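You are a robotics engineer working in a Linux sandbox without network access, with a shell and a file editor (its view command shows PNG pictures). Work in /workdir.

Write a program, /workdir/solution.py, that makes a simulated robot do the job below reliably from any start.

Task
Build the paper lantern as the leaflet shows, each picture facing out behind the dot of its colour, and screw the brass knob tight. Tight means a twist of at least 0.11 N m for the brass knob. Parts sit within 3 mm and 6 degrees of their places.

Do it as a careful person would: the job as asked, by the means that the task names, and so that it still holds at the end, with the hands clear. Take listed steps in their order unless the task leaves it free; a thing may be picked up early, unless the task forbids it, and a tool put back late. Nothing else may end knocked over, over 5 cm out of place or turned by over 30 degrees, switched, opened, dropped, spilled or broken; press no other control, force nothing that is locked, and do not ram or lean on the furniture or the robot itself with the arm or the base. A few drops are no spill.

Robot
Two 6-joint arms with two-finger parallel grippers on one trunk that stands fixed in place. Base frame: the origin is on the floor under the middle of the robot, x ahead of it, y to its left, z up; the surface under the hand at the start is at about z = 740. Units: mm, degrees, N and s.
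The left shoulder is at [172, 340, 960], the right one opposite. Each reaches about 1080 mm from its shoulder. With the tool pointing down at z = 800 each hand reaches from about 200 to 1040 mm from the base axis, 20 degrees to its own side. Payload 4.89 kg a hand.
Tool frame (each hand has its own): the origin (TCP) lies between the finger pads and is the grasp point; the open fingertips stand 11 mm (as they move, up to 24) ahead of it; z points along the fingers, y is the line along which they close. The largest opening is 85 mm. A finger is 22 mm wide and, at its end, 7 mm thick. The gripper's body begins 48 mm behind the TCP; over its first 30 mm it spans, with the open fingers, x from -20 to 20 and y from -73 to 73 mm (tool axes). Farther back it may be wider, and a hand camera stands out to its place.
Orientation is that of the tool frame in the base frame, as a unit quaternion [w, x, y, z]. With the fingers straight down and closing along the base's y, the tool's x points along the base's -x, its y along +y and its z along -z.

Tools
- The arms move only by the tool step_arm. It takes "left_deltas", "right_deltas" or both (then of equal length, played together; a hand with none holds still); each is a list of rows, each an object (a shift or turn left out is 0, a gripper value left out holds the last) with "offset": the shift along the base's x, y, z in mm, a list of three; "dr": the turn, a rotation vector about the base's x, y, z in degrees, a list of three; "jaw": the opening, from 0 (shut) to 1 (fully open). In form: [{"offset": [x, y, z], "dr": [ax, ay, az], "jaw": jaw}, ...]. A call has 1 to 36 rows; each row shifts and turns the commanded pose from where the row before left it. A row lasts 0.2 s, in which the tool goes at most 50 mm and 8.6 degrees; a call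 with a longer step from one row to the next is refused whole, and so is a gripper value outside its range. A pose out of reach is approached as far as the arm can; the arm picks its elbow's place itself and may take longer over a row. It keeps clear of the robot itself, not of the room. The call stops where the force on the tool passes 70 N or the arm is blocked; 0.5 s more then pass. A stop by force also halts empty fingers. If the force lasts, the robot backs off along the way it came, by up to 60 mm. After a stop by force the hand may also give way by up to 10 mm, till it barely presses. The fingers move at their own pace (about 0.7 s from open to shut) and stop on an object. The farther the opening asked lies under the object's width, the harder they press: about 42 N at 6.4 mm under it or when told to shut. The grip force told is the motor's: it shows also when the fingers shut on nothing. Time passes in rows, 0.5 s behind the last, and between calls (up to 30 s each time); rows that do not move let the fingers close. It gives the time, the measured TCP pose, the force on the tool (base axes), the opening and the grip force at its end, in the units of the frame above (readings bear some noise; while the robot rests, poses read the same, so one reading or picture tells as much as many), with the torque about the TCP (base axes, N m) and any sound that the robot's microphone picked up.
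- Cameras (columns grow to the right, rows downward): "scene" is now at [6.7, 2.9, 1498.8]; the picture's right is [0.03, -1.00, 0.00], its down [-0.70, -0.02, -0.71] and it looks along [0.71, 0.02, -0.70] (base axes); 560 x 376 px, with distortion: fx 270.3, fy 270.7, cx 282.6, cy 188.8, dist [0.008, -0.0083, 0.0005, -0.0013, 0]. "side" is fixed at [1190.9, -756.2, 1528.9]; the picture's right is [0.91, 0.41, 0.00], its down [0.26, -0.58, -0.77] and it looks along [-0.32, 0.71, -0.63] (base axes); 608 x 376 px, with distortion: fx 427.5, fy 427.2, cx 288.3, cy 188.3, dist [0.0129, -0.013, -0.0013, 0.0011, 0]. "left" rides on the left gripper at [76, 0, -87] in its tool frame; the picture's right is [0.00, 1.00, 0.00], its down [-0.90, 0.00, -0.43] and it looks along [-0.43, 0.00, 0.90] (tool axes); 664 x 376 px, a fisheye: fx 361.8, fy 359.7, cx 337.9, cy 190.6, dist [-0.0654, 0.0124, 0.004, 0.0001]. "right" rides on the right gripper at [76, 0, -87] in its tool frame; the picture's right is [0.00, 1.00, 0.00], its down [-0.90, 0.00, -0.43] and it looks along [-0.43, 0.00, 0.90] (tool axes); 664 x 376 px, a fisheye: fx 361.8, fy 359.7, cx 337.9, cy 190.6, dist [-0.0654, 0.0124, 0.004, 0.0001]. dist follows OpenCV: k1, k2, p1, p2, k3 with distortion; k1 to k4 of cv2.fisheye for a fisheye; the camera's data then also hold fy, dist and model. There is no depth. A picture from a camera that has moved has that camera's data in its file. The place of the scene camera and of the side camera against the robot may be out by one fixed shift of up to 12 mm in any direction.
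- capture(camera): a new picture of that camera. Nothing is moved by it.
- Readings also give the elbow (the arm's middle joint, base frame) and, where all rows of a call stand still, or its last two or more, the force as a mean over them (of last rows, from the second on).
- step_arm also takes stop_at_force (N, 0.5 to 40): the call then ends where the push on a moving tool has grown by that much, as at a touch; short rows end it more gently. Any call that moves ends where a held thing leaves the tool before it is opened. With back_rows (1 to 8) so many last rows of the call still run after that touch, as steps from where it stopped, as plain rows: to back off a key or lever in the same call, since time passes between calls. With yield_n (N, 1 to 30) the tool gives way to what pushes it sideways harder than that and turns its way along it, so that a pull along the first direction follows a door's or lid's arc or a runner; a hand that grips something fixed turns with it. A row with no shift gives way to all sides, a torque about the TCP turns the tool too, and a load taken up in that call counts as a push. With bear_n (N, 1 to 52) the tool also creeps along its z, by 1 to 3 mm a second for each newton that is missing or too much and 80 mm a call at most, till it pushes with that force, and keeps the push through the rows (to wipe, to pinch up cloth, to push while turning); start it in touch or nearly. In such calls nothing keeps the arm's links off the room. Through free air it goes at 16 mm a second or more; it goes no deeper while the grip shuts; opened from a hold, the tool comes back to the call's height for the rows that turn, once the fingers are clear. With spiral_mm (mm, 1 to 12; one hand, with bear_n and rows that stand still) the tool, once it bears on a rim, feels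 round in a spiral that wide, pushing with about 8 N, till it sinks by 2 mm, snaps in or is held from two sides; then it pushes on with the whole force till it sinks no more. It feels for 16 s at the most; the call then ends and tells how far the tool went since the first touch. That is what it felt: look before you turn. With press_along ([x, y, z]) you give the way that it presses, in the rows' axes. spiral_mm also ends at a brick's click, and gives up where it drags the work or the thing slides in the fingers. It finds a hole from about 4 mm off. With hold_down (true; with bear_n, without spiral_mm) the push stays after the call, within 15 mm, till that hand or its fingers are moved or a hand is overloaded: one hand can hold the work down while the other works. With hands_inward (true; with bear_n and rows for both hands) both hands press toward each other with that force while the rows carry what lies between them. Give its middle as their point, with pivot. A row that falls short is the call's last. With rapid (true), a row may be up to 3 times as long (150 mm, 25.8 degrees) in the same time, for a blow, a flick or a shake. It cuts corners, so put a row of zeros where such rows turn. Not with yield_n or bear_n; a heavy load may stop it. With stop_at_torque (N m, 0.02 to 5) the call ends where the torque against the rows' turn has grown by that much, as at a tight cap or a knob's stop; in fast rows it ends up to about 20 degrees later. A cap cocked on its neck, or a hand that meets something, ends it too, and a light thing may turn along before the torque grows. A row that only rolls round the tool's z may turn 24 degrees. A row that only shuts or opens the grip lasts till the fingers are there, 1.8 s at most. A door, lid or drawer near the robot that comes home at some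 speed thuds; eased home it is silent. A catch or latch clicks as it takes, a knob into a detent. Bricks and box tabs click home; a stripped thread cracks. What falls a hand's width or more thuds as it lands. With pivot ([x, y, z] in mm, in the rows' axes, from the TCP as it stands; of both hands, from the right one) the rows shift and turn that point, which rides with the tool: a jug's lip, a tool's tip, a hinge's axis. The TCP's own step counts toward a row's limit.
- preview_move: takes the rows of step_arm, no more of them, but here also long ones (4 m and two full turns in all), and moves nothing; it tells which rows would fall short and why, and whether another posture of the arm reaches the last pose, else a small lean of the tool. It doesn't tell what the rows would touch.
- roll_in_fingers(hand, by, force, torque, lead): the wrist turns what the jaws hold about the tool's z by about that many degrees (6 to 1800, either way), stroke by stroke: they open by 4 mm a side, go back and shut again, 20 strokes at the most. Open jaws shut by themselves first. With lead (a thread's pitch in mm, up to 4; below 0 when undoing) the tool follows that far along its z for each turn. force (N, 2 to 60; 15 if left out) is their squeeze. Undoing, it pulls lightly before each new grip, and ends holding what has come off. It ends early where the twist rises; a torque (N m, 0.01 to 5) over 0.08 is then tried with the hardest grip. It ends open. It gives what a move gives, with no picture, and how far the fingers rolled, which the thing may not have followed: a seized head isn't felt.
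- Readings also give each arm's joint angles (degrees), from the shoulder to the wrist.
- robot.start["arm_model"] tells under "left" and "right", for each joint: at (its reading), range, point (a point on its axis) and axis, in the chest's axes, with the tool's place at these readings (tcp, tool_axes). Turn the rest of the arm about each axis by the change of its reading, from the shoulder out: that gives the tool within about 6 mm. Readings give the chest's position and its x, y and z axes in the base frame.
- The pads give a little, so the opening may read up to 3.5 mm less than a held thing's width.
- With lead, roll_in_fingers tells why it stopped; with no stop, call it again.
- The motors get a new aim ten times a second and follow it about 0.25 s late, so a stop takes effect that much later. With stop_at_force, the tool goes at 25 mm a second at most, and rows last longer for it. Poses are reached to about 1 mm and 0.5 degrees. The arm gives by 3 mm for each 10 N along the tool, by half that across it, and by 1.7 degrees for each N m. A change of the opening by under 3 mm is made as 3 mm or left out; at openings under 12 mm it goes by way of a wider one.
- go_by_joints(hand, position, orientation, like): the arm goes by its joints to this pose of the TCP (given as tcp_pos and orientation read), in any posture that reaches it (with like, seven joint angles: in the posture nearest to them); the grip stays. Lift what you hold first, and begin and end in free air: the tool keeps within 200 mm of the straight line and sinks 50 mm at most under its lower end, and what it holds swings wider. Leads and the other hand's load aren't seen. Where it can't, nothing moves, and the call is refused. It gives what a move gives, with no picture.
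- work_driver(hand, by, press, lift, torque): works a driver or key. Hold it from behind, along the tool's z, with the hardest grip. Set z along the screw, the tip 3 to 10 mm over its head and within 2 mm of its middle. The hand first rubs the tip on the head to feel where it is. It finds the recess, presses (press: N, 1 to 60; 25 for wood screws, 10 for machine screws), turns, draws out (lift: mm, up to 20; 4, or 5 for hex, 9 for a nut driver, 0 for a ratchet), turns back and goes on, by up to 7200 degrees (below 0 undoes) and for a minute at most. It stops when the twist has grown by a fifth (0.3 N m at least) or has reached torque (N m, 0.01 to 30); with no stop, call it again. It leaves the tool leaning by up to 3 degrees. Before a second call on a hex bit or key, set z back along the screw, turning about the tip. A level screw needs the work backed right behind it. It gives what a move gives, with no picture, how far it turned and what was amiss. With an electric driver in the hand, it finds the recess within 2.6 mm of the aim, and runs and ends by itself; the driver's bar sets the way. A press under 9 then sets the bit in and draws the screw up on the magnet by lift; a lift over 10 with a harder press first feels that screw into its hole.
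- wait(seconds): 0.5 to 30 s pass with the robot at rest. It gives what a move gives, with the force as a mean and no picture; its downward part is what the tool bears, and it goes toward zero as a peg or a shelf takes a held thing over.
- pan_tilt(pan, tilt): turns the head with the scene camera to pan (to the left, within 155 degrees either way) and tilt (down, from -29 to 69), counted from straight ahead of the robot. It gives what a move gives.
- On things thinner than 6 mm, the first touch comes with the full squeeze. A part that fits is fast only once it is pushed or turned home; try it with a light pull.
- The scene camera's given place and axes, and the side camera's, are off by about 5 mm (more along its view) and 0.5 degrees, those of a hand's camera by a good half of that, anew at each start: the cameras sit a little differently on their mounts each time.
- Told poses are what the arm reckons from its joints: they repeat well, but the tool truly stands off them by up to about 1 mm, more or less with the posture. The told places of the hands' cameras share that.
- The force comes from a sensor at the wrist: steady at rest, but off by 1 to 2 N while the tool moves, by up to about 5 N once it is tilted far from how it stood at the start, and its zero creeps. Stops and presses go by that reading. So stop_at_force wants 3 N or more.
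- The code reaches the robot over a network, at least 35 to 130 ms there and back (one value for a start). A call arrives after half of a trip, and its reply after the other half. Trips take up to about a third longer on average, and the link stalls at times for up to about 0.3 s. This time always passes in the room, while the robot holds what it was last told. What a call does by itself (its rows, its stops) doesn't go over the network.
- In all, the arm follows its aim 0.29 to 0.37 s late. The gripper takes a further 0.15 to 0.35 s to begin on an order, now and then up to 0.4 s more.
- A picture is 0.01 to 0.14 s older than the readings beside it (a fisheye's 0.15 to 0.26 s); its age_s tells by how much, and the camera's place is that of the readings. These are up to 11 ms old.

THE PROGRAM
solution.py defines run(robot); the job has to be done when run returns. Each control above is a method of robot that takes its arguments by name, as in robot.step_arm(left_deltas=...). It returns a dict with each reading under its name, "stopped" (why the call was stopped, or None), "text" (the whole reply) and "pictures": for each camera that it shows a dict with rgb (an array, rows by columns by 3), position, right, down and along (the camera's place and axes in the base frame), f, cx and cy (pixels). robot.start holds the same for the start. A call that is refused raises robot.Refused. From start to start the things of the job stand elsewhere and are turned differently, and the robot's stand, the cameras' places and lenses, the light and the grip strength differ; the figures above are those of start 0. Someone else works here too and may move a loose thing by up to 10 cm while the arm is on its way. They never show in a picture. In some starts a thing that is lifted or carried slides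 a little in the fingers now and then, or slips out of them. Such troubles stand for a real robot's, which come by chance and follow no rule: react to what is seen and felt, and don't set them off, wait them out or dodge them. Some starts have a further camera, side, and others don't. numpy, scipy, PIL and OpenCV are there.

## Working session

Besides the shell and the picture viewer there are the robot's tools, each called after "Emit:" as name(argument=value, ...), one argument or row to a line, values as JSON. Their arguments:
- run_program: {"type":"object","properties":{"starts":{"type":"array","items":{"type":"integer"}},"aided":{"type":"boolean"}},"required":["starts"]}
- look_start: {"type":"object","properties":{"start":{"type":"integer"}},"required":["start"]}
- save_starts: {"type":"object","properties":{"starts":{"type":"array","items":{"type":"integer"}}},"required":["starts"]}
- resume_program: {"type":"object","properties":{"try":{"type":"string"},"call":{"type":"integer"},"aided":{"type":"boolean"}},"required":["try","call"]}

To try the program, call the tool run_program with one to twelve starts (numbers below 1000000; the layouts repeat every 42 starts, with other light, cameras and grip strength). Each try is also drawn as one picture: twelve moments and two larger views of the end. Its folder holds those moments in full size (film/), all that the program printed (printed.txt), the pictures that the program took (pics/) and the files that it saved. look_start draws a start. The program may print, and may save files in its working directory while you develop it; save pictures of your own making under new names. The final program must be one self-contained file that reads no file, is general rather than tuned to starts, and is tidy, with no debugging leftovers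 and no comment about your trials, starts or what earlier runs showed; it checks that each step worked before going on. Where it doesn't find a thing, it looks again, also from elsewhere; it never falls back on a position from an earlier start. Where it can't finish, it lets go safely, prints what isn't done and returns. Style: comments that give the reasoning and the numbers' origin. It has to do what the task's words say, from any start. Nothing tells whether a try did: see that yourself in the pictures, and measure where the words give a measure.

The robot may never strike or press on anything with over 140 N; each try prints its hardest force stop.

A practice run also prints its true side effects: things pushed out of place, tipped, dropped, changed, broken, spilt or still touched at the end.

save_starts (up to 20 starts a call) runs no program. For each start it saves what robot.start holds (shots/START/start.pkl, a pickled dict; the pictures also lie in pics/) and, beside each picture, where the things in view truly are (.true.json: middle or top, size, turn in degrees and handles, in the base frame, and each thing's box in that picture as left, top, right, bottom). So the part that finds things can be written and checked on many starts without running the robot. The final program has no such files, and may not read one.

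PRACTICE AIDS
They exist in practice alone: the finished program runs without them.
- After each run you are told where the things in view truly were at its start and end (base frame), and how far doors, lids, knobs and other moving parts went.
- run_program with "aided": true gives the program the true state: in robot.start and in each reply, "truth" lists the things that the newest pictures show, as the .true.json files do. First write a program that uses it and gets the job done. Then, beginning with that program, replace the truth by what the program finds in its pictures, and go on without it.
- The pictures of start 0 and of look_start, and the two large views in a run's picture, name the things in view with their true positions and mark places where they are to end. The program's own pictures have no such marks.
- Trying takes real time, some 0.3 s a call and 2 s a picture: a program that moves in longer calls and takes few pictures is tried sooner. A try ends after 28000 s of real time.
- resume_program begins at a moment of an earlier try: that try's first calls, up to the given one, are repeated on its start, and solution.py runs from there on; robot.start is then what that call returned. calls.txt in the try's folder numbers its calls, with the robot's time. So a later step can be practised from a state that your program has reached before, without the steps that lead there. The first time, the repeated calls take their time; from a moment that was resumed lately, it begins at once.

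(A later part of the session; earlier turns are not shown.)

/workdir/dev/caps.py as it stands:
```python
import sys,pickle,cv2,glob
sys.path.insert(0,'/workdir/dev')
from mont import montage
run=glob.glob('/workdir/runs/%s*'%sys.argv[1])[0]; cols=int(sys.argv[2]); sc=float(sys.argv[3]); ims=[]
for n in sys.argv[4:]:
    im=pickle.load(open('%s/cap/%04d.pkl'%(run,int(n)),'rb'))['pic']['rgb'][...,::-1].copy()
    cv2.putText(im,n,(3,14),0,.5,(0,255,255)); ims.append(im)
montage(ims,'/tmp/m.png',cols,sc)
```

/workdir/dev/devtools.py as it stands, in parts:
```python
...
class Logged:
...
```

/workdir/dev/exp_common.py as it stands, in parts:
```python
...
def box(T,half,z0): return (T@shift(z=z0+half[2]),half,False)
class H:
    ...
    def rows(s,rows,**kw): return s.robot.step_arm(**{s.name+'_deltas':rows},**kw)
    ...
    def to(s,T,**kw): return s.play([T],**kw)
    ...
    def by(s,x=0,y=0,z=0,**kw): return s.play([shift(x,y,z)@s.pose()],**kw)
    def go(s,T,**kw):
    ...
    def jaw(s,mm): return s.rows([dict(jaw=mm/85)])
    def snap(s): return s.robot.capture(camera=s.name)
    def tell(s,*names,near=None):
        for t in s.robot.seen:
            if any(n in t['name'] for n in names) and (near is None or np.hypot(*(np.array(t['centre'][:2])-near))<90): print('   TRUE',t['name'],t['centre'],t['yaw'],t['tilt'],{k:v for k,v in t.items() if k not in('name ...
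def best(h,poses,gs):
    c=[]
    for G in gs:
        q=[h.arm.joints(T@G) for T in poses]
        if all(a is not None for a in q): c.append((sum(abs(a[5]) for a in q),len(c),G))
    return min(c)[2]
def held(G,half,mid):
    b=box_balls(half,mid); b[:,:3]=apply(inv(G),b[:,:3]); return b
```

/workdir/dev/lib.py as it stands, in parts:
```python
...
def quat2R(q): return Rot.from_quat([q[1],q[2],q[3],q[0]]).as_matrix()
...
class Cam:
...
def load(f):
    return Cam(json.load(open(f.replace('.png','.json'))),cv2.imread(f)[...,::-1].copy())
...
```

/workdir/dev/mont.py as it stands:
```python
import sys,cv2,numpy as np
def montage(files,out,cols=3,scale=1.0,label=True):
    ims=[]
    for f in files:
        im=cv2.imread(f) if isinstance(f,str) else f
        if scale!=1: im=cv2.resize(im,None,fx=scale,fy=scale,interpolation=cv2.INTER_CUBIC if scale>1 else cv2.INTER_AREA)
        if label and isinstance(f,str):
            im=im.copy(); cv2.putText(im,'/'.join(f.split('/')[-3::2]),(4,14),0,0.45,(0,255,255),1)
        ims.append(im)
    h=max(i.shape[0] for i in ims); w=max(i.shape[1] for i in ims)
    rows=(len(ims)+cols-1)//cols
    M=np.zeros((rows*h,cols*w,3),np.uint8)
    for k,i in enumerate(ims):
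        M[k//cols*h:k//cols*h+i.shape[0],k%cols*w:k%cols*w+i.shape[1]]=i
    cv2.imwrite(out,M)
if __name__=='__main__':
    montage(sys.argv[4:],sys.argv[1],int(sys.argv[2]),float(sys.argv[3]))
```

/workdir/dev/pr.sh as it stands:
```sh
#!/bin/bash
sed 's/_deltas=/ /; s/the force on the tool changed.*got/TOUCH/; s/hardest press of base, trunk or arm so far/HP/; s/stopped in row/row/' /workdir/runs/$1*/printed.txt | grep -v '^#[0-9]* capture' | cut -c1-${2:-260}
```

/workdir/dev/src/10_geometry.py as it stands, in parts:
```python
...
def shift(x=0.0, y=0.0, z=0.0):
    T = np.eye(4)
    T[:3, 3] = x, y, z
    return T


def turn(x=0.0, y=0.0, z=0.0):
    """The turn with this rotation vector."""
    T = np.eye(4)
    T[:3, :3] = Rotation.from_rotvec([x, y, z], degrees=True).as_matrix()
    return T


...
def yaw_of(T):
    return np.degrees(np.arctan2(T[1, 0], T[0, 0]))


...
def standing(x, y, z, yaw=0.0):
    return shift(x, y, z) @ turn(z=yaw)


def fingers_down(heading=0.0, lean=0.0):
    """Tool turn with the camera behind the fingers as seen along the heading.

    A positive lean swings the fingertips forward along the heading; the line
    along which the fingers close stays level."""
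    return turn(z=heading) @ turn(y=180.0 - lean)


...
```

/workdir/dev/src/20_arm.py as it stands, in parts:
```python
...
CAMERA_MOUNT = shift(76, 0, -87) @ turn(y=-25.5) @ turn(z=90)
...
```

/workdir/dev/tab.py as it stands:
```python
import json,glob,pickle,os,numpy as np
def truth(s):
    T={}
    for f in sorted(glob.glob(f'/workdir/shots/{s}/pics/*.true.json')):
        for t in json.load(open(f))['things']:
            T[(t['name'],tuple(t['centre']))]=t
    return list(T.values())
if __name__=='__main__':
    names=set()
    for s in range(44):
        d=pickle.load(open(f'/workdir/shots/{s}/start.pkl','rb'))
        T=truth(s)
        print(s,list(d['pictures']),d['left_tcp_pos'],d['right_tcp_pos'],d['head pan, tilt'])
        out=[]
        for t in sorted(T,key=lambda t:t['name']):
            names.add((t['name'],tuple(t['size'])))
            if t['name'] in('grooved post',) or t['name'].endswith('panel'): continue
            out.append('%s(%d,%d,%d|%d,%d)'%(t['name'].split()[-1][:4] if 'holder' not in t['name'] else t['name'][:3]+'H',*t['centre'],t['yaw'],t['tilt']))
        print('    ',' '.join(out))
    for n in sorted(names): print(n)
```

```bash
cd /workdir; dev/pr.sh 010 900 | head -2;  dev/pr.sh 010 330 | sed -n 3,62p | grep -v "left 1 rows\|left 4 rows"
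```

```text
0.2 [ 0.  -0.1 -0.1]; 0.2 [0. 0. 0.]; 0.2 [ 1.   0.  -0.3]; 0.2 [0.  0.  0.1]; 0.2 [0. 0. 0.]; -0.3 [0. 0. 0.]; -0.3 [0. 0. 0.]; -0.3 [-1.2  0.   0.1]; 0.5 [1.2 0.  0.1]; 0.5 [0. 0. 0.]; -0.5 [0. 0. 0.]; 0.7 [0. 0. 0.]; -0.7 [0. 0. 0.]; 1 [ 0.8 -0.1 -0.2]; -1 [-0.9 -0.1  0.3]; 1.5 [ 0.8  0.1 -0.2]; -1.5 [-0.8  0.1  0.1]; 
0.2 [-0.6 -0.6 -0.5]; 0.2 [0.6 0.  0.2]; 0.2 [0.5 0.2 0.2]; 0.2 [-0.3  0.4 -0.6]; 0.2 [ 0.3 -0.4  0. ]; -0.3 [-0.1  0.4  0.4]; -0.3 [-0.5 -0.3  0.4]; -0.3 [-0.3 -0.4 -0.4]; 0.5 [ 0.4  0.8 -0.4]; 0.5 [ 0.3 -0.4  0.3]; -0.5 [-0.1  0.2  0.2]; 
#34 t=109  left 21 rows -> [797.8, -98.0, 886.0] F[0.3, 0.5, -0.6] T[-0.09, 0.04, -0.02] gap 18.0/43.2  
#35 t=110  left 3 rows -> [798.0, -97.5, 876.5] F[0.3, 0.2, 0.1] T[-0.05, 0.06, -0.01] gap 18.0/42.7  
   TRUE grooved post [797.0, -98.0, 826.0] 90.0 0 
#37 t=115  left 20 rows stop_at_force=5 -> [798.0, -97.8, 862.6] F[-0.4, 0.2, 3.6] T[-0.01, 0.02, -0.01] gap 18.0/43.0  
#38 t=132  left 8 rows bear_n=15 spiral_mm=5 press_along=[0, 0, -1] -> [797.9, -96.0, 861.9] F[-3.2, -2.7, 7.5] T[-0.33, 0.31, -0.02] gap 18.0/42.7  the left tool went since the first touch:[0.0, 1.8, -0.5]
   TRUE grooved post [798.0, -97.0, 812.0] 91.0 1 
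#47 t=154  left 26 rows -> [800.1, -1.8, 886.2] F[-0.1, 0.5, -0.2] T[-0.07, -0.01, 0.02] gap 18.0/42.4  
#48 t=155  left 3 rows -> [801.1, -2.2, 876.3] F[-0.4, 0.4, 0.2] T[-0.07, -0.05, 0.01] gap 18.0/42.8  
   TRUE grooved post [798.0, -98.0, 812.0] 90.0 0 
   TRUE grooved post [801.0, -4.0, 826.0] -180.0 1 
#50 t=157  left 20 rows stop_at_force=5 -> [800.8, -2.2, 873.3] F[-0.3, 0.0, 0.8] T[-0.01, -0.07, 0.02] gap 18.0/43.1 row 8 (left hand): TOUCH 
#51 t=164  left 8 rows bear_n=15 spiral_mm=5 press_along=[0, 0, -1] -> [800.5, 0.3, 862.6] F[-0.1, -0.3, 1.5] T[0.05, -0.03, 0.0] gap 18.0/42.4 row 8 (left hand): it sank and bears again, or is held from two sides; the commanded pose is now the measured one the left tool went since the first touch:[-0.4, 2.6, -10.8]
   TRUE grooved post [798.0, -98.0, 812.0] 90.0 0 
   TRUE grooved post [799.0, -2.0, 813.0] -180.0 2 
#60 t=181  left 14 rows -> [700.1, 1.0, 886.8] F[-0.1, 0.3, -0.5] T[-0.06, 0.0, 0.0] gap 18.0/42.9  
#61 t=183  left 3 rows -> [700.0, 1.1, 875.7] F[0.2, 0.3, -0.1] T[-0.05, 0.04, 0.02] gap 18.0/42.8  
   TRUE grooved post [798.0, -98.0, 812.0] 90.0 0 
   TRUE grooved post [798.0, -2.0, 812.0] -180.0 0 
   TRUE grooved post [700.0, 1.0, 826.0] -90.0 0 
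#63 t=185  left 20 rows stop_at_force=5 -> [699.7, 1.2, 873.1] F[0.0, -0.3, 0.8] T[0.04, -0.02, 0.01] gap 18.0/42.8 row 8 (left hand): TOUCH 
#64 t=192  left 8 rows bear_n=15 spiral_mm=5 press_along=[0, 0, -1] -> [699.5, -1.2, 862.2] F[0.1, -0.2, 0.9] T[-0.01, -0.11, 0.02] gap 18.0/43.2 row 8 (left hand): it sank and bears again, or is held from two sides; the commanded pose is now the measured one the left tool went since the first touch:[-0.5, -2.3, -11.0]
   TRUE grooved post [798.0, -98.0, 812.0] 90.0 0 
   TRUE grooved post [798.0, -2.0, 812.0] -180.0 0 
   TRUE grooved post [700.0, -2.0, 812.0] -90.0 1 
#73 t=211  left 25 rows -> [702.0, -97.7, 887.0] F[0.2, 0.2, 0.2] T[-0.05, 0.04, 0.01] gap 18.0/43.1  
#74 t=213  left 3 rows -> [702.0, -97.6, 876.0] F[-0.4, -0.2, 0.1] T[0.01, -0.05, 0.0] gap 18.0/42.7  
   TRUE grooved post [798.0, -98.0, 812.0] 90.0 0 
   TRUE grooved post [798.0, -2.0, 812.0] -180.0 0 
   TRUE grooved post [702.0, -2.0, 812.0] -90.0 0 
   TRUE grooved post [702.0, -98.0, 826.0] 0.0 1 
#76 t=218  left 20 rows stop_at_force=5 -> [702.3, -97.6, 861.8] F[-0.4, 2.0, 4.1] T[0.15, 0.04, 0.0] gap 18.0/42.7  
#77 t=235  left 8 rows bear_n=15 spiral_mm=5 press_along=[0, 0, -1] -> [701.9, -95.6, 860.7] F[-2.6, -2.6, 7.3] T[-0.24, 0.4, 0.01] gap 18.0/42.5  the left tool went since the first touch:[-0.3, 2.2, -1.0]
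   TRUE grooved post [798.0, -98.0, 812.0] 90.0 0 
   TRUE grooved post [798.0, -2.0, 812.0] -180.0 0 
   TRUE grooved post [702.0, -2.0, 812.0] -90.0 0 
   TRUE grooved post [702.0, -97.0, 812.0] 1.0 1 
   TRUE grooved post [798.0, -98.0, 812.0] 90.0 0 
   TRUE grooved post [798.0, -2.0, 812.0] -180.0 0 
   TRUE grooved post [702.0, -2.0, 812.0] -90.0 0 
   TRUE grooved post [702.0, -98.0, 812.0] 1.0 0 
#88 t=261  right 28 rows -> [701.6, -50.1, 995.3] F[-0.6, -1.3, 0.7] T[0.19, -0.1, 0.02] gap 3.9/39.5  
#89 t=262  right 3 rows -> [701.8, -50.0, 989.9] F[-0.9, -1.0, 0.6] T[0.15, -0.12, 0.0] gap 3.9/39.1  
   TRUE green bamboo panel [701.0, -48.0, 933.0] -90.0 0 
#91 t=267  right 19 rows stop_at_force=6 -> [702.1, -49.9, 965.0] F[-0.1, -0.4, 0.1] T[0.07, 0.0, 0.02] gap 3.9/39.3  
#93 t=272  right 20 rows stop_at_force=10 -> [702.4, -50.4, 877.3] F[-2.2, -1.1, 1.4] T[-0.16, -0.31, 0.03] gap 3.9/39.0  
#94 t=274  right 11 rows stop_at_force=8 -> [702.6, -51.1, 868.5] F[-0.7, -0.1, 1.4] T[-0.12, -0.1, 0.02] gap 3.9/38.8 row 11 (right hand): TOUCH 
   TRUE green bamboo panel [702.0, -49.0, 812.0] -90.0 0 
#103 t=292  right 17 rows -> [749.8, -97.8, 995.8] F[-1.7, -0.4, 0.7] T[0.06, -0.25, 0.01] gap 3.9/39.4  
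#104 t=293  right 3 rows -> [750.5, -98.1, 990.3] F[-0.5, -0.8, 0.4] T[0.13, -0.07, 0.01] gap 3.9/38.6  
   TRUE purple violet panel [750.0, -97.0, 934.0] 0.0 0 
#106 t=298  right 19 rows stop_at_force=6 -> [750.1, -97.8, 964.9] F[-0.7, -0.4, 1.3] T[0.05, -0.1, 0.01] gap 3.9/38.9  
#108 t=302  right 20 rows stop_at_force=10 -> [750.3, -98.4, 875.9] F[-1.2, -0.7, 1.0] T[0.01, -0.18, 0.04] gap 3.9/38.8  
```

```bash
cd /workdir/dev; cat > /tmp/t.py <<'E'
exec(open('/workdir/dev/exp_common.py').read())
import pickle,glob
from lib import Cam,quat2R
np.set_printoptions(precision=2)
for f in sorted(glob.glob('/workdir/runs/007*/cap/*.pkl'))[::3]+sorted(glob.glob('/workdir/runs/009*/cap/*.pkl'))[::2]:
    d=pickle.load(open(f,'rb')); h=d['camera']; r=d['reading']; C=Cam(d['pic']); R=quat2R(r[h+'_orientation']); 
    Rt=C.R.T@CAMERA_MOUNT[:3,:3].T
    print(h[0],r[h+'_tcp_pos'],'%5.0f'%yaw_of(Rt),'tool frame',Rt.T@(C.pos-r[h+'_tcp_pos'])-[76,0,-87],'world',C.pos-Rt@[76,0,-87]-r[h+'_tcp_pos'],Rotation.from_matrix(Rt@R.T).as_rotvec(degrees=True),d['pic']['age_s'])
print(d['pic']['position'],d['pic']['right'],d['pic']['down'],r[h+'_orientation'])
E
python3 /tmp/t.py
```

```text
r [641.0, -156.7, 860.3]  -180 tool frame [ 0.34  0.78 -0.07] world [-0.34  0.78  0.06] [ 0.06  0.03 -0.07] 0.209
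r [641.0, -156.6, 835.1]  -180 tool frame [0.34 0.81 0.03] world [-0.34  0.81 -0.04] [ 0.08  0.03 -0.07] 0.197
r [750.7, -50.2, 794.1]  -180 tool frame [ 0.76  0.61 -0.02] world [-0.77  0.61  0.02] [ 0.02  0.03 -0.08] 0.203
l [562.3, 135.1, 799.7]   180 tool frame [0.09 0.09 0.59] world [-0.09  0.09 -0.59] [ 0.02 -0.01 -0.08] 0.2
l [750.0, -49.7, 880.0]   180 tool frame [0.33 0.05 0.84] world [-0.33  0.05 -0.84] [0.1  0.07 0.04] 0.183
l [749.8, -50.0, 817.7]   180 tool frame [ 0.17 -0.14  0.6 ] world [-0.16 -0.14 -0.6 ] [ 0.08  0.12 -0.04] 0.173
l [629.1, 367.6, 921.3]   169 tool frame [-0.26  0.1   0.63] world [ 0.27  0.05 -0.63] [ 0.07 -0.05  0.01] 0.199
l [798.2, -96.9, 877.9]   180 tool frame [ 0.16 -0.02  0.7 ] world [-0.16 -0.02 -0.7 ] [ 0.05 -0.04 -0.1 ] 0.19
l [579.2, 375.6, 918.0]  -101 tool frame [-0.07  0.02  0.78] world [-0.01  0.07 -0.78] [ 0.1   0.01 -0.05] 0.187
l [799.2, -1.1, 878.6]    90 tool frame [-0.01 -0.17  1.08] world [-0.17 -0.01 -1.08] [0.06 0.03 0.  ] 0.2
l [701.2, 0.2, 878.0]   180 tool frame [0.01 0.16 0.92] world [-0.    0.17 -0.92] [0.1  0.05 0.05] 0.172
l [699.5, -97.0, 878.3]  -180 tool frame [ 0.07 -0.04  0.9 ] world [-0.06 -0.04 -0.9 ] [0.07 0.01 0.  ] 0.2
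l [699.8, -97.4, 929.5]  -180 tool frame [ 0.37 -0.02  0.76] world [-0.37 -0.02 -0.76] [-0.01  0.04 -0.  ] 0.195
r [714.1, -523.9, 857.0]    87 tool frame [0.57 0.42 0.  ] world [ 0.45  0.55 -0.01] [ 0.11 -0.02 -0.01] 0.202
r [702.2, -50.0, 965.4]   -90 tool frame [ 0.8   0.71 -0.38] world [-0.72 -0.8   0.38] [-0.03  0.01  0.03] 0.199
r [626.3, -279.0, 905.3]   -92 tool frame [ 0.53  0.79 -0.56] world [-0.81 -0.5   0.57] [ 0.14  0.02 -0.01] 0.194
r [750.0, -98.3, 991.0]   180 tool frame [ 0.58  0.44 -0.42] world [-0.57  0.45  0.42] [-0.04  0.1  -0.12] 0.214
r [750.6, -97.4, 890.1]  -180 tool frame [0.4  0.9  0.01] world [-0.4  0.9 -0. ] [ 0.03 -0.   -0.07] 0.216
r [621.9, -387.1, 856.1]    88 tool frame [ 0.73  0.35 -0.26] world [0.37 0.72 0.26] [ 0.02  0.02 -0.02] 0.202
r [750.9, -1.7, 978.2]   180 tool frame [ 0.9   0.5  -0.23] world [-0.9   0.5   0.23] [-0.03  0.01 -0.  ] 0.195
r [720.4, -415.9, 905.5]   -93 tool frame [ 0.51  0.38 -0.57] world [-0.41 -0.48  0.57] [ 0.07  0.06 -0.03] 0.216
r [797.9, -50.0, 991.3]   -90 tool frame [ 0.41  0.38 -0.38] world [-0.38 -0.41  0.38] [ 0.06  0.08 -0.02] 0.214
r [796.7, -49.1, 867.5]   -90 tool frame [ 0.56  0.48 -0.21] world [-0.48 -0.56  0.22] [ 0.03  0.03 -0.03] 0.22
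[ 797.9 -125.2  955.1] [-1.   -0.01  0.01] [0.   0.9  0.43] [0.007, 0.709, -0.705, -0.003]
```

```bash
cd /workdir; grep -n "#11[0-4] " runs/010_start1/log.txt runs/010_start1/printed.txt | cut -c1-150; wc -l runs/010_start1/calls.txt; sed -n '1,2p;148,153p' runs/010_start1/calls.txt
cat > solution.py <<'E'
exec(open('/workdir/dev/exp_common.py').read())
def run(robot):
    robot=Logged(robot,False); L,R=H(robot,'left'),H(robot,'right')
    B=standing(750,-50,0,90); c=B[:2,3]
    H.solids=[box(standing(401,-86,0,90),(210,96,133),740),box(standing(624,-333,0,88),(108,24,57),740),box(standing(717,-470,0,87),(108,24,57),740),box(B,(57,57,68),740)]
    for k,(x,y,yaw,a) in enumerate([(622,-387,88,90),(720,-416,87,0)]):
        S=standing(x,y,0,yaw); D=shift(-0.3,-1,0)@B@turn(z=a)@shift(0,-48,12); n=['red','yellow'][k]
        G=best(R,[S,shift(z=130)@D],[shift(z=856)@fingers_down(a) for a in (0,180)])
        R.go(shift(z=50)@S@G,jaw=30); R.to(S@G,step=20); R.jaw(0)
        R.by(z=35,step=8); R.by(z=100); R.load=held(G,(42,2,54),(0,0,800))
        R.go(shift(z=128)@D@G); robot.verbose=True
        for off in (0,-0.8,0.8,-1.6):
            R.to(shift(z=116)@D@shift(0,off,0)@G); R.snap(); R.tell(n)
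            r=R.by(z=-14,step=1,stop_at_force=3)
            if not r['stopped']: break
            R.rows([dict(offset=[0,0,8]),{},{}])
        R.to(shift(z=8)@D@G,step=5,stop_at_force=10)
        R.to(shift(z=-3)@D@G,step=1.5,stop_at_force=8); R.snap(); R.tell(n)
        robot.verbose=False
        R.jaw(20); R.by(z=70); R.load=np.zeros((0,4))
    R.snap(); R.tell('panel','grooved',near=c)
    # frame: by the bar nearest to the robot, camera looking along the bar
    S=standing(784,-239,0,-8); D=shift(-0.3,-1,0)@standing(750,-50,0,0)
    G=shift(-48,0,765.5)@fingers_down(90)
    R.go(shift(z=60)@S@G,jaw=50); R.snap(); robot.verbose=True
    R.to(S@G,step=15); R.jaw(10); R.snap(); R.by(z=40,step=10); R.snap(); R.tell('frame'); R.load=held(G,(60,60,5.5),(0,0,745.5))
    R.go(shift(z=155)@D@G); R.to(shift(z=142)@D@G); R.snap(); R.tell('frame')
    R.by(z=-18,step=1,stop_at_force=6); R.snap(); R.tell('frame')
    R.rows([{}]*5,bear_n=10); R.snap(); R.tell('frame')
    R.jaw(45); R.rows([dict(offset=[0,0,30])]*2+[{},{}]); R.load=np.zeros((0,4)); R.snap(); R.tell('frame','grooved','panel',near=c)
    R.go(standing(400,-300,1120)@fingers_down())
    S=standing(877,287,0,8); G=shift(z=776)@fingers_down(0); D=standing(750,-50,0,0)
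    L.go(shift(z=60)@S@G,jaw=50); L.snap(); L.to(S@G,step=15); L.jaw(15); L.snap(); L.by(z=40,step=10); L.snap(); L.tell('lid'); L.load=held(G,(42,42,6),(0,0,746))
    L.go(shift(z=160)@D@G); L.to(shift(z=146)@D@G); L.snap(); L.tell('lid')
    L.by(z=-18,step=1,stop_at_force=6); L.snap(); L.tell('lid')
    L.rows([{}]*5,bear_n=10); L.snap(); L.tell('lid')
    L.jaw(45); L.rows([dict(offset=[0,0,30])]*2+[{},{}]); L.load=np.zeros((0,4)); L.snap(); L.tell('lid','frame','knob')
E
```

```text
runs/010_start1/log.txt:63:#111 t=307  right_deltas=1 rows -> [750.5, -97.8, 868.0] F[-0.8, -0.5, 1.3] T[0.08, -0.11, 0.03] gap 20.1/0.1  
runs/010_start1/log.txt:64:#112 t=309  right_deltas=4 rows -> [750.5, -97.8, 935.3] F[-1.0, -0.5, 0.6] T[0.09, -0.14, -0.01] gap 20.1/0.0  
runs/010_start1/log.txt:65:#113 t=312  right_deltas=15 rows -> [621.7, -386.3, 906.3] F[-0.4, -0.4, 0.8] T[0.06, -0.04, 0.02] gap 30.0/0.1  
runs/010_start1/log.txt:66:#114 t=314  right_deltas=5 rows -> [622.1, -386.9, 856.1] F[-1.1, -0.1, 0.7] T[0.02, -0.13, 0.01] gap 30.0/0.0  
runs/010_start1/printed.txt:77:#110 capture right
181 runs/010_start1/calls.txt
1 2.4 s step_arm
2 5.5 s step_arm
148 305.3 s capture
149 307.1 s step_arm
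150 308.7 s step_arm
151 312.4 s step_arm
152 314.2 s step_arm
153 315.8 s step_arm
```

Emit:
resume_program(
  try="runs/010_start1",
  call=150,
  aided=true,
)

```text
start 1: the program ran to its end; ended at 427 s after 64 calls; force stops 0; side effects: none; picture: runs/011_start1/film.png
truly, at the start (base frame, mm): battery candle middle [641.0, -157.0, 765.0], turned 63.0 degrees; frosted glass chimney middle [563.0, 135.0, 773.0], turned -43.0 degrees; grooved post middle [629.0, 368.0, 812.0], turned 79.0 degrees; grooved post middle [579.0, 377.0, 812.0], turned -11.0 degrees; grooved post middle [530.0, 387.0, 812.0], turned -101.0 degrees; grooved post middle [481.0, 396.0, 812.0], turned -11.0 degrees; yellow ginkgo panel middle [720.0, -416.0, 800.0], turned 87.0 degrees; red maple panel middle [622.0, -387.0, 800.0], turned 88.0 degrees; green bamboo panel middle [714.0, -524.0, 800.0], turned 87.0 degrees; purple violet panel middle [626.0, -279.0, 800.0], turned 88.0 degrees; top frame middle [784.0, -239.0, 745.0], turned -8.0 degrees; lantern lid middle [877.0, 287.0, 757.0], turned 98.0 degrees; brass knob middle [773.0, 138.0, 751.0], turned -155.0 degrees; panel holder middle [624.0, -333.0, 754.0], turned 88.0 degrees; leaflet middle [401.0, -86.0, 873.0], turned 90.0 degrees; post holder middle [555.0, 382.0, 749.0], turned 79.0 degrees
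truly, at the end (base frame, mm): battery candle middle [750.0, -50.0, 783.0], turned 63.0 degrees; frosted glass chimney middle [750.0, -50.0, 791.0], turned -43.0 degrees; grooved post middle [798.0, -98.0, 812.0], turned 90.0 degrees; grooved post middle [798.0, -2.0, 812.0], turned 180.0 degrees; grooved post middle [702.0, -2.0, 812.0], turned -90.0 degrees; grooved post middle [702.0, -98.0, 812.0], turned 1.0 degrees; yellow ginkgo panel middle [798.0, -51.0, 812.0], turned 90.0 degrees; red maple panel middle [750.0, -2.0, 812.0], turned 180.0 degrees; green bamboo panel middle [702.0, -50.0, 812.0], turned -90.0 degrees; purple violet panel middle [750.0, -98.0, 812.0], turned -1.0 degrees; top frame middle [750.0, -50.0, 873.0], turned 0.0 degrees; lantern lid middle [750.0, -51.0, 889.0], turned 90.0 degrees; brass knob middle [773.0, 138.0, 751.0], turned -155.0 degrees; iron lantern base middle [750.0, -50.0, 753.0], turned 90.0 degrees; leaflet middle [401.0, -86.0, 873.0], turned 90.0 degrees; panel holder middle [624.0, -333.0, 754.0], turned 88.0 degrees
0.11, 0.03] gap 44.7/0.0  
#45 t=396  right_deltas=4 rows -> [702.0, -50.9, 949.1] F[-1.1, -0.9, 0.1] T[0.14, -0.15, -0.01] gap 44.7/0.1  
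#46 capture right
   TRUE grooved post [798.0, -98.0, 812.0] 90.0 0 
   TRUE grooved post [798.0, -2.0, 812.0] 180.0 0 
   TRUE grooved post [702.0, -2.0, 812.0] -90.0 0 
   TRUE grooved post [702.0, -98.0, 812.0] 1.0 0 
   TRUE yellow ginkgo panel [798.0, -51.0, 812.0] 90.0 0 
   TRUE red maple panel [750.0, -2.0, 812.0] 180.0 0 
   TRUE green bamboo panel [702.0, -50.0, 812.0] -90.0 0 
   TRUE purple violet panel [750.0, -98.0, 812.0] -1.0 0 
   TRUE top frame [750.0, -50.0, 873.0] 0.0 0 
#47 t=400  right_deltas=15 rows -> [400.3, -300.5, 1119.5] F[-0.7, 0.1, 0.2] T[0.01, -0.09, 0.0] gap 44.7/0.0  
#48 t=405  left_deltas=19 rows -> [876.6, 287.3, 835.3] F[0.0, 0.3, 0.4] T[-0.06, 0.01, 0.01] gap 50.1/0.1  
#49 capture left
#50 t=407  left_deltas=6 rows -> [877.4, 286.3, 776.6] F[0.0, 0.0, -0.1] T[-0.01, 0.0, 0.0] gap 50.1/0.1  
#51 t=408  left_deltas=1 rows -> [877.4, 286.2, 776.7] F[0.1, -0.3, 0.2] T[0.04, 0.02, 0.01] gap 26.1/41.7  
#52 capture left
#53 t=410  left_deltas=7 rows -> [877.0, 286.3, 816.8] F[-0.2, -0.4, -1.1] T[0.06, -0.03, -0.01] gap 26.1/42.0  
#54 capture left
   TRUE lantern lid [877.0, 286.0, 798.0] 98.0 0 
#55 t=414  left_deltas=14 rows -> [750.5, -49.5, 935.4] F[-0.1, 0.0, -0.2] T[0.0, 0.0, 0.0] gap 26.1/42.0  
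#56 t=416  left_deltas=3 rows -> [749.5, -50.5, 923.1] F[0.0, 0.3, -0.1] T[-0.04, 0.0, 0.02] gap 26.1/42.1  
#57 capture left
   TRUE lantern lid [749.0, -51.0, 904.0] 90.0 1 
#58 t=421  left_deltas=21 rows stop_at_force=6 -> [750.0, -50.6, 908.5] F[-0.5, -0.2, 1.4] T[0.06, -0.08, 0.0] gap 26.1/42.0 stopped in row 21 (left hand): the force on the tool changed by as much as was asked; the commanded pose now lies on the row's line, as far along as the tool got 
#59 capture left
   TRUE lantern lid [750.0, -51.0, 890.0] 90.0 0 
#60 t=423  left_deltas=5 rows bear_n=10 -> [750.1, -50.6, 908.5] F[-1.0, 0.2, 9.5] T[0.12, 0.05, 0.01] gap 26.1/42.1  
#61 capture left
   TRUE lantern lid [750.0, -51.0, 889.0] 90.0 0 
#62 t=425  left_deltas=1 rows -> [750.0, -50.6, 908.5] F[-0.5, -0.1, 0.6] T[0.01, -0.07, 0.01] gap 44.7/0.1  
#63 t=427  left_deltas=4 rows -> [750.1, -50.8, 963.8] F[-0.3, -0.1, -0.7] T[0.02, -0.04, -0.01] gap 44.7/0.1  
#64 capture left
   TRUE top frame [750.0, -50.0, 873.0] 0.0 0 
   TRUE lantern lid [750.0, -51.0, 889.0] 90.0 0 
   TRUE brass knob [773.0, 138.0, 751.0] -155.0 103
```

```bash
cd /workdir; dev/pr.sh 011 200 | head -36; python3 dev/caps.py 011 3 0.8 8 29 36 39 57 64
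```

```text
#7 t=325  right 3 rows -> [749.7, -3.6, 984.5] F[-0.9, -1.4, 0.9] T[0.2, -0.11, 0.02] gap 3.9/39.4  
   TRUE red maple panel [750.0, -3.0, 929.0] 179.0 0 
#9 t=329  right 17 rows stop_at_force=3 -> [749.8, -3.3, 971.0] F[-0.6, 0.0, 0.8] T[0.01, -0.07, 0.02] gap 3.9/39.1  
#10 t=334  right 22 rows stop_at_force=10 -> [749.7, -3.1, 874.9] F[-0.8, -0.2, 0.7] T[0.03, -0.11, 0.02] gap 3.9/38.5  
#11 t=337  right 9 rows stop_at_force=8 -> [750.3, -3.1, 867.5] F[-0.3, -0.2, 6.7] T[0.01, 0.04, 0.03] gap 3.9/38.8  
   TRUE red maple panel [751.0, -2.0, 812.0] 180.0 0 
#21 t=357  right 3 rows -> [797.1, -51.7, 983.8] F[-0.6, -0.4, 1.1] T[0.08, -0.07, 0.02] gap 3.9/39.1  
   TRUE yellow ginkgo panel [797.0, -52.0, 928.0] 90.0 0 
#23 t=361  right 17 rows stop_at_force=3 -> [798.3, -51.0, 970.1] F[-0.5, 0.0, 1.0] T[0.02, -0.07, 0.02] gap 3.9/38.9  
#24 t=366  right 21 rows stop_at_force=10 -> [797.6, -51.1, 875.4] F[-0.7, -0.2, 0.7] T[0.03, -0.09, 0.02] gap 3.9/39.2  
#25 t=369  right 9 rows stop_at_force=8 -> [798.2, -50.7, 868.3] F[-1.3, -0.5, 6.4] T[0.25, -0.12, 0.03] gap 3.9/39.2  
   TRUE yellow ginkgo panel [798.0, -51.0, 812.0] 90.0 0 
   TRUE grooved post [798.0, -98.0, 812.0] 90.0 0 
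   TRUE grooved post [798.0, -2.0, 812.0] 180.0 0 
   TRUE grooved post [702.0, -2.0, 812.0] -90.0 0 
   TRUE grooved post [702.0, -98.0, 812.0] 1.0 0 
   TRUE yellow ginkgo panel [798.0, -51.0, 812.0] 90.0 0 
   TRUE red maple panel [750.0, -2.0, 812.0] 180.0 0 
   TRUE green bamboo panel [702.0, -50.0, 812.0] -90.0 0 
   TRUE purple violet panel [750.0, -98.0, 812.0] -1.0 0 
#32 t=377  right 6 rows -> [736.3, -232.8, 765.6] F[-1.1, 0.0, 1.0] T[0.0, -0.17, 0.01] gap 50.1/0.0  
#33 t=379  right 1 rows -> [736.3, -232.7, 765.6] F[-1.4, 0.2, 1.0] T[-0.04, -0.2, 0.01] gap 21.9/42.6  
#35 t=381  right 7 rows -> [736.4, -232.6, 805.2] F[-0.6, -0.3, 0.1] T[0.05, -0.04, 0.0] gap 21.9/42.6  
   TRUE top frame [785.0, -239.0, 785.0] -8.0 0 
#37 t=385  right 14 rows -> [701.8, -50.5, 920.4] F[-0.8, -0.3, 0.0] T[0.04, -0.08, 0.02] gap 21.9/42.6  
#38 t=386  right 3 rows -> [701.9, -51.4, 907.8] F[-1.3, 0.0, 0.6] T[0.0, -0.14, 0.02] gap 21.9/43.0  
   TRUE top frame [750.0, -51.0, 888.0] 0.0 0 
#40 t=391  right 21 rows stop_at_force=6 -> [701.7, -50.9, 893.8] F[-0.8, -0.5, 1.5] T[0.08, -0.07, 0.03] gap 21.9/43.0 row 21 (right hand): TOUCH 
   TRUE top frame [751.0, -50.0, 874.0] 0.0 0 
#42 t=393  right 5 rows bear_n=10 -> [702.0, -50.8, 893.8] F[-2.1, -1.1, 9.1] T[0.03, -0.02, 0.03] gap 21.9/42.5  
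   TRUE top frame [751.0, -50.0, 874.0] 0.0 0 
#44 t=395  right 1 rows -> [701.9, -50.8, 893.8] F[-0.8, -0.6, 0.9] T[0.09, -0.11, 0.03] gap 44.7/0.0  
#45 t=396  right 4 rows -> [702.0, -50.9, 949.1] F[-1.1, -0.9, 0.1] T[0.14, -0.15, -0.01] gap 44.7/0.1  
   TRUE grooved post [798.0, -98.0, 812.0] 90.0 0 
   TRUE grooved post [798.0, -2.0, 812.0] 180.0 0 
   TRUE grooved post [702.0, -2.0, 812.0] -90.0 0 
```

View /tmp/m.png

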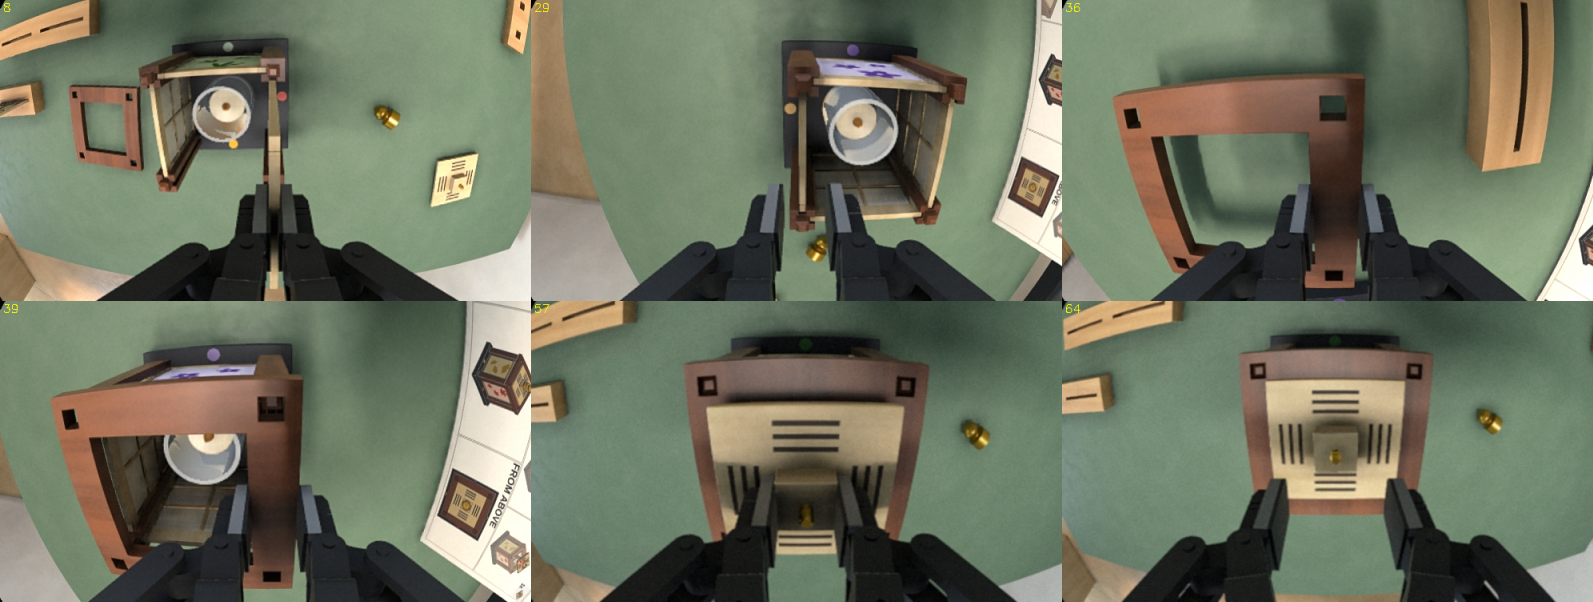

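```bash
cd /workdir; ls; ls dev dev/src runs; cat solution.py; cat dev/src/10_geometry.py
```

```text
dev
pics
runs
shots
solution.py
start0
dev:
__pycache__
bases.json
bases.py
caps.py
devtools.py
exp_common.py
kin0.py
lib.py
mont.py
pr.sh
rect1.py
src
t_kin.py
t_reach.py
tab.py
top0.py
top1.py

dev/src:
10_geometry.py
20_arm.py

runs:
002_start1
005_start10
006_start10
007_start1
008_start1
009_start1
010_start1
011_start1
exec(open('/workdir/dev/exp_common.py').read())
def run(robot):
    robot=Logged(robot,False); L,R=H(robot,'left'),H(robot,'right')
    B=standing(750,-50,0,90); c=B[:2,3]
    H.solids=[box(standing(401,-86,0,90),(210,96,133),740),box(standing(624,-333,0,88),(108,24,57),740),box(standing(717,-470,0,87),(108,24,57),740),box(B,(57,57,68),740)]
    for k,(x,y,yaw,a) in enumerate([(622,-387,88,90),(720,-416,87,0)]):
        S=standing(x,y,0,yaw); D=shift(-0.3,-1,0)@B@turn(z=a)@shift(0,-48,12); n=['red','yellow'][k]
        G=best(R,[S,shift(z=130)@D],[shift(z=856)@fingers_down(a) for a in (0,180)])
        R.go(shift(z=50)@S@G,jaw=30); R.to(S@G,step=20); R.jaw(0)
        R.by(z=35,step=8); R.by(z=100); R.load=held(G,(42,2,54),(0,0,800))
        R.go(shift(z=128)@D@G); robot.verbose=True
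        for off in (0,-0.8,0.8,-1.6):
            R.to(shift(z=116)@D@shift(0,off,0)@G); R.snap(); R.tell(n)
            r=R.by(z=-14,step=1,stop_at_force=3)
            if not r['stopped']: break
            R.rows([dict(offset=[0,0,8]),{},{}])
        R.to(shift(z=8)@D@G,step=5,stop_at_force=10)
        R.to(shift(z=-3)@D@G,step=1.5,stop_at_force=8); R.snap(); R.tell(n)
        robot.verbose=False
        R.jaw(20); R.by(z=70); R.load=np.zeros((0,4))
    R.snap(); R.tell('panel','grooved',near=c)
    # frame: by the bar nearest to the robot, camera looking along the bar
    S=standing(784,-239,0,-8); D=shift(-0.3,-1,0)@standing(750,-50,0,0)
    G=shift(-48,0,765.5)@fingers_down(90)
    R.go(shift(z=60)@S@G,jaw=50); R.snap(); robot.verbose=True
    R.to(S@G,step=15); R.jaw(10); R.snap(); R.by(z=40,step=10); R.snap(); R.tell('frame'); R.load=held(G,(60,60,5.5),(0,0,745.5))
    R.go(shift(z=155)@D@G); R.to(shift(z=142)@D@G); R.snap(); R.tell('frame')
    R.by(z=-18,step=1,stop_at_force=6); R.snap(); R.tell('frame')
    R.rows([{}]*5,bear_n=10); R.snap(); R.tell('frame')
    R.jaw(45); R.rows([dict(offset=[0,0,30])]*2+[{},{}]); R.load=np.zeros((0,4)); R.snap(); R.tell('frame','grooved','panel',near=c)
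    R.go(standing(400,-300,1120)@fingers_down())
    S=standing(877,287,0,8); G=shift(z=776)@fingers_down(0); D=standing(750,-50,0,0)
    L.go(shift(z=60)@S@G,jaw=50); L.snap(); L.to(S@G,step=15); L.jaw(15); L.snap(); L.by(z=40,step=10); L.snap(); L.tell('lid'); L.load=held(G,(42,42,6),(0,0,746))
    L.go(shift(z=160)@D@G); L.to(shift(z=146)@D@G); L.snap(); L.tell('lid')
    L.by(z=-18,step=1,stop_at_force=6); L.snap(); L.tell('lid')
    L.rows([{}]*5,bear_n=10); L.snap(); L.tell('lid')
    L.jaw(45); L.rows([dict(offset=[0,0,30])]*2+[{},{}]); L.load=np.zeros((0,4)); L.snap(); L.tell('lid','frame','knob')
import itertools

import cv2
import numpy as np
from scipy import ndimage, optimize
from scipy.spatial.transform import Rotation

# ----------------------------------------------------------------------------
# Poses: 4 x 4 matrices in the base frame, mm and degrees
# ----------------------------------------------------------------------------

UP = np.array([0.0, 0.0, 1.0])


def shift(x=0.0, y=0.0, z=0.0):
    T = np.eye(4)
    T[:3, 3] = x, y, z
    return T


def turn(x=0.0, y=0.0, z=0.0):
    """The turn with this rotation vector."""
    T = np.eye(4)
    T[:3, :3] = Rotation.from_rotvec([x, y, z], degrees=True).as_matrix()
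    return T


def inv(T):
    return np.linalg.inv(T)


def apply(T, points):
    return np.asarray(points, float) @ T[:3, :3].T + T[:3, 3]


def unit(v):
    return v / (np.linalg.norm(v, axis=-1, keepdims=True) + 1e-12)


def rotvec(T):
    return Rotation.from_matrix(T[:3, :3]).as_rotvec(degrees=True)


def yaw_of(T):
    return np.degrees(np.arctan2(T[1, 0], T[0, 0]))


def tilt_of(T):
    return np.degrees(np.arccos(np.clip(T[2, 2], -1, 1)))


def standing(x, y, z, yaw=0.0):
    return shift(x, y, z) @ turn(z=yaw)


def fingers_down(heading=0.0, lean=0.0):
    """Tool turn with the camera behind the fingers as seen along the heading.

    A positive lean swings the fingertips forward along the heading; the line
    along which the fingers close stays level."""
    return turn(z=heading) @ turn(y=180.0 - lean)


def between(A, B, share):
    """The pose that lies this share of the straight way from A to B."""
    T = turn(*(share * rotvec(B @ inv(A)))) @ A
    T[:3, 3] = A[:3, 3] + share * (B[:3, 3] - A[:3, 3])
    return T


def apart(A, B):
    """Distance and angle between two poses."""
    return np.linalg.norm(B[:3, 3] - A[:3, 3]), np.linalg.norm(rotvec(B @ inv(A)))


class Trouble(Exception):
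    """A step did not go as planned; the text says what was seen or felt."""
```

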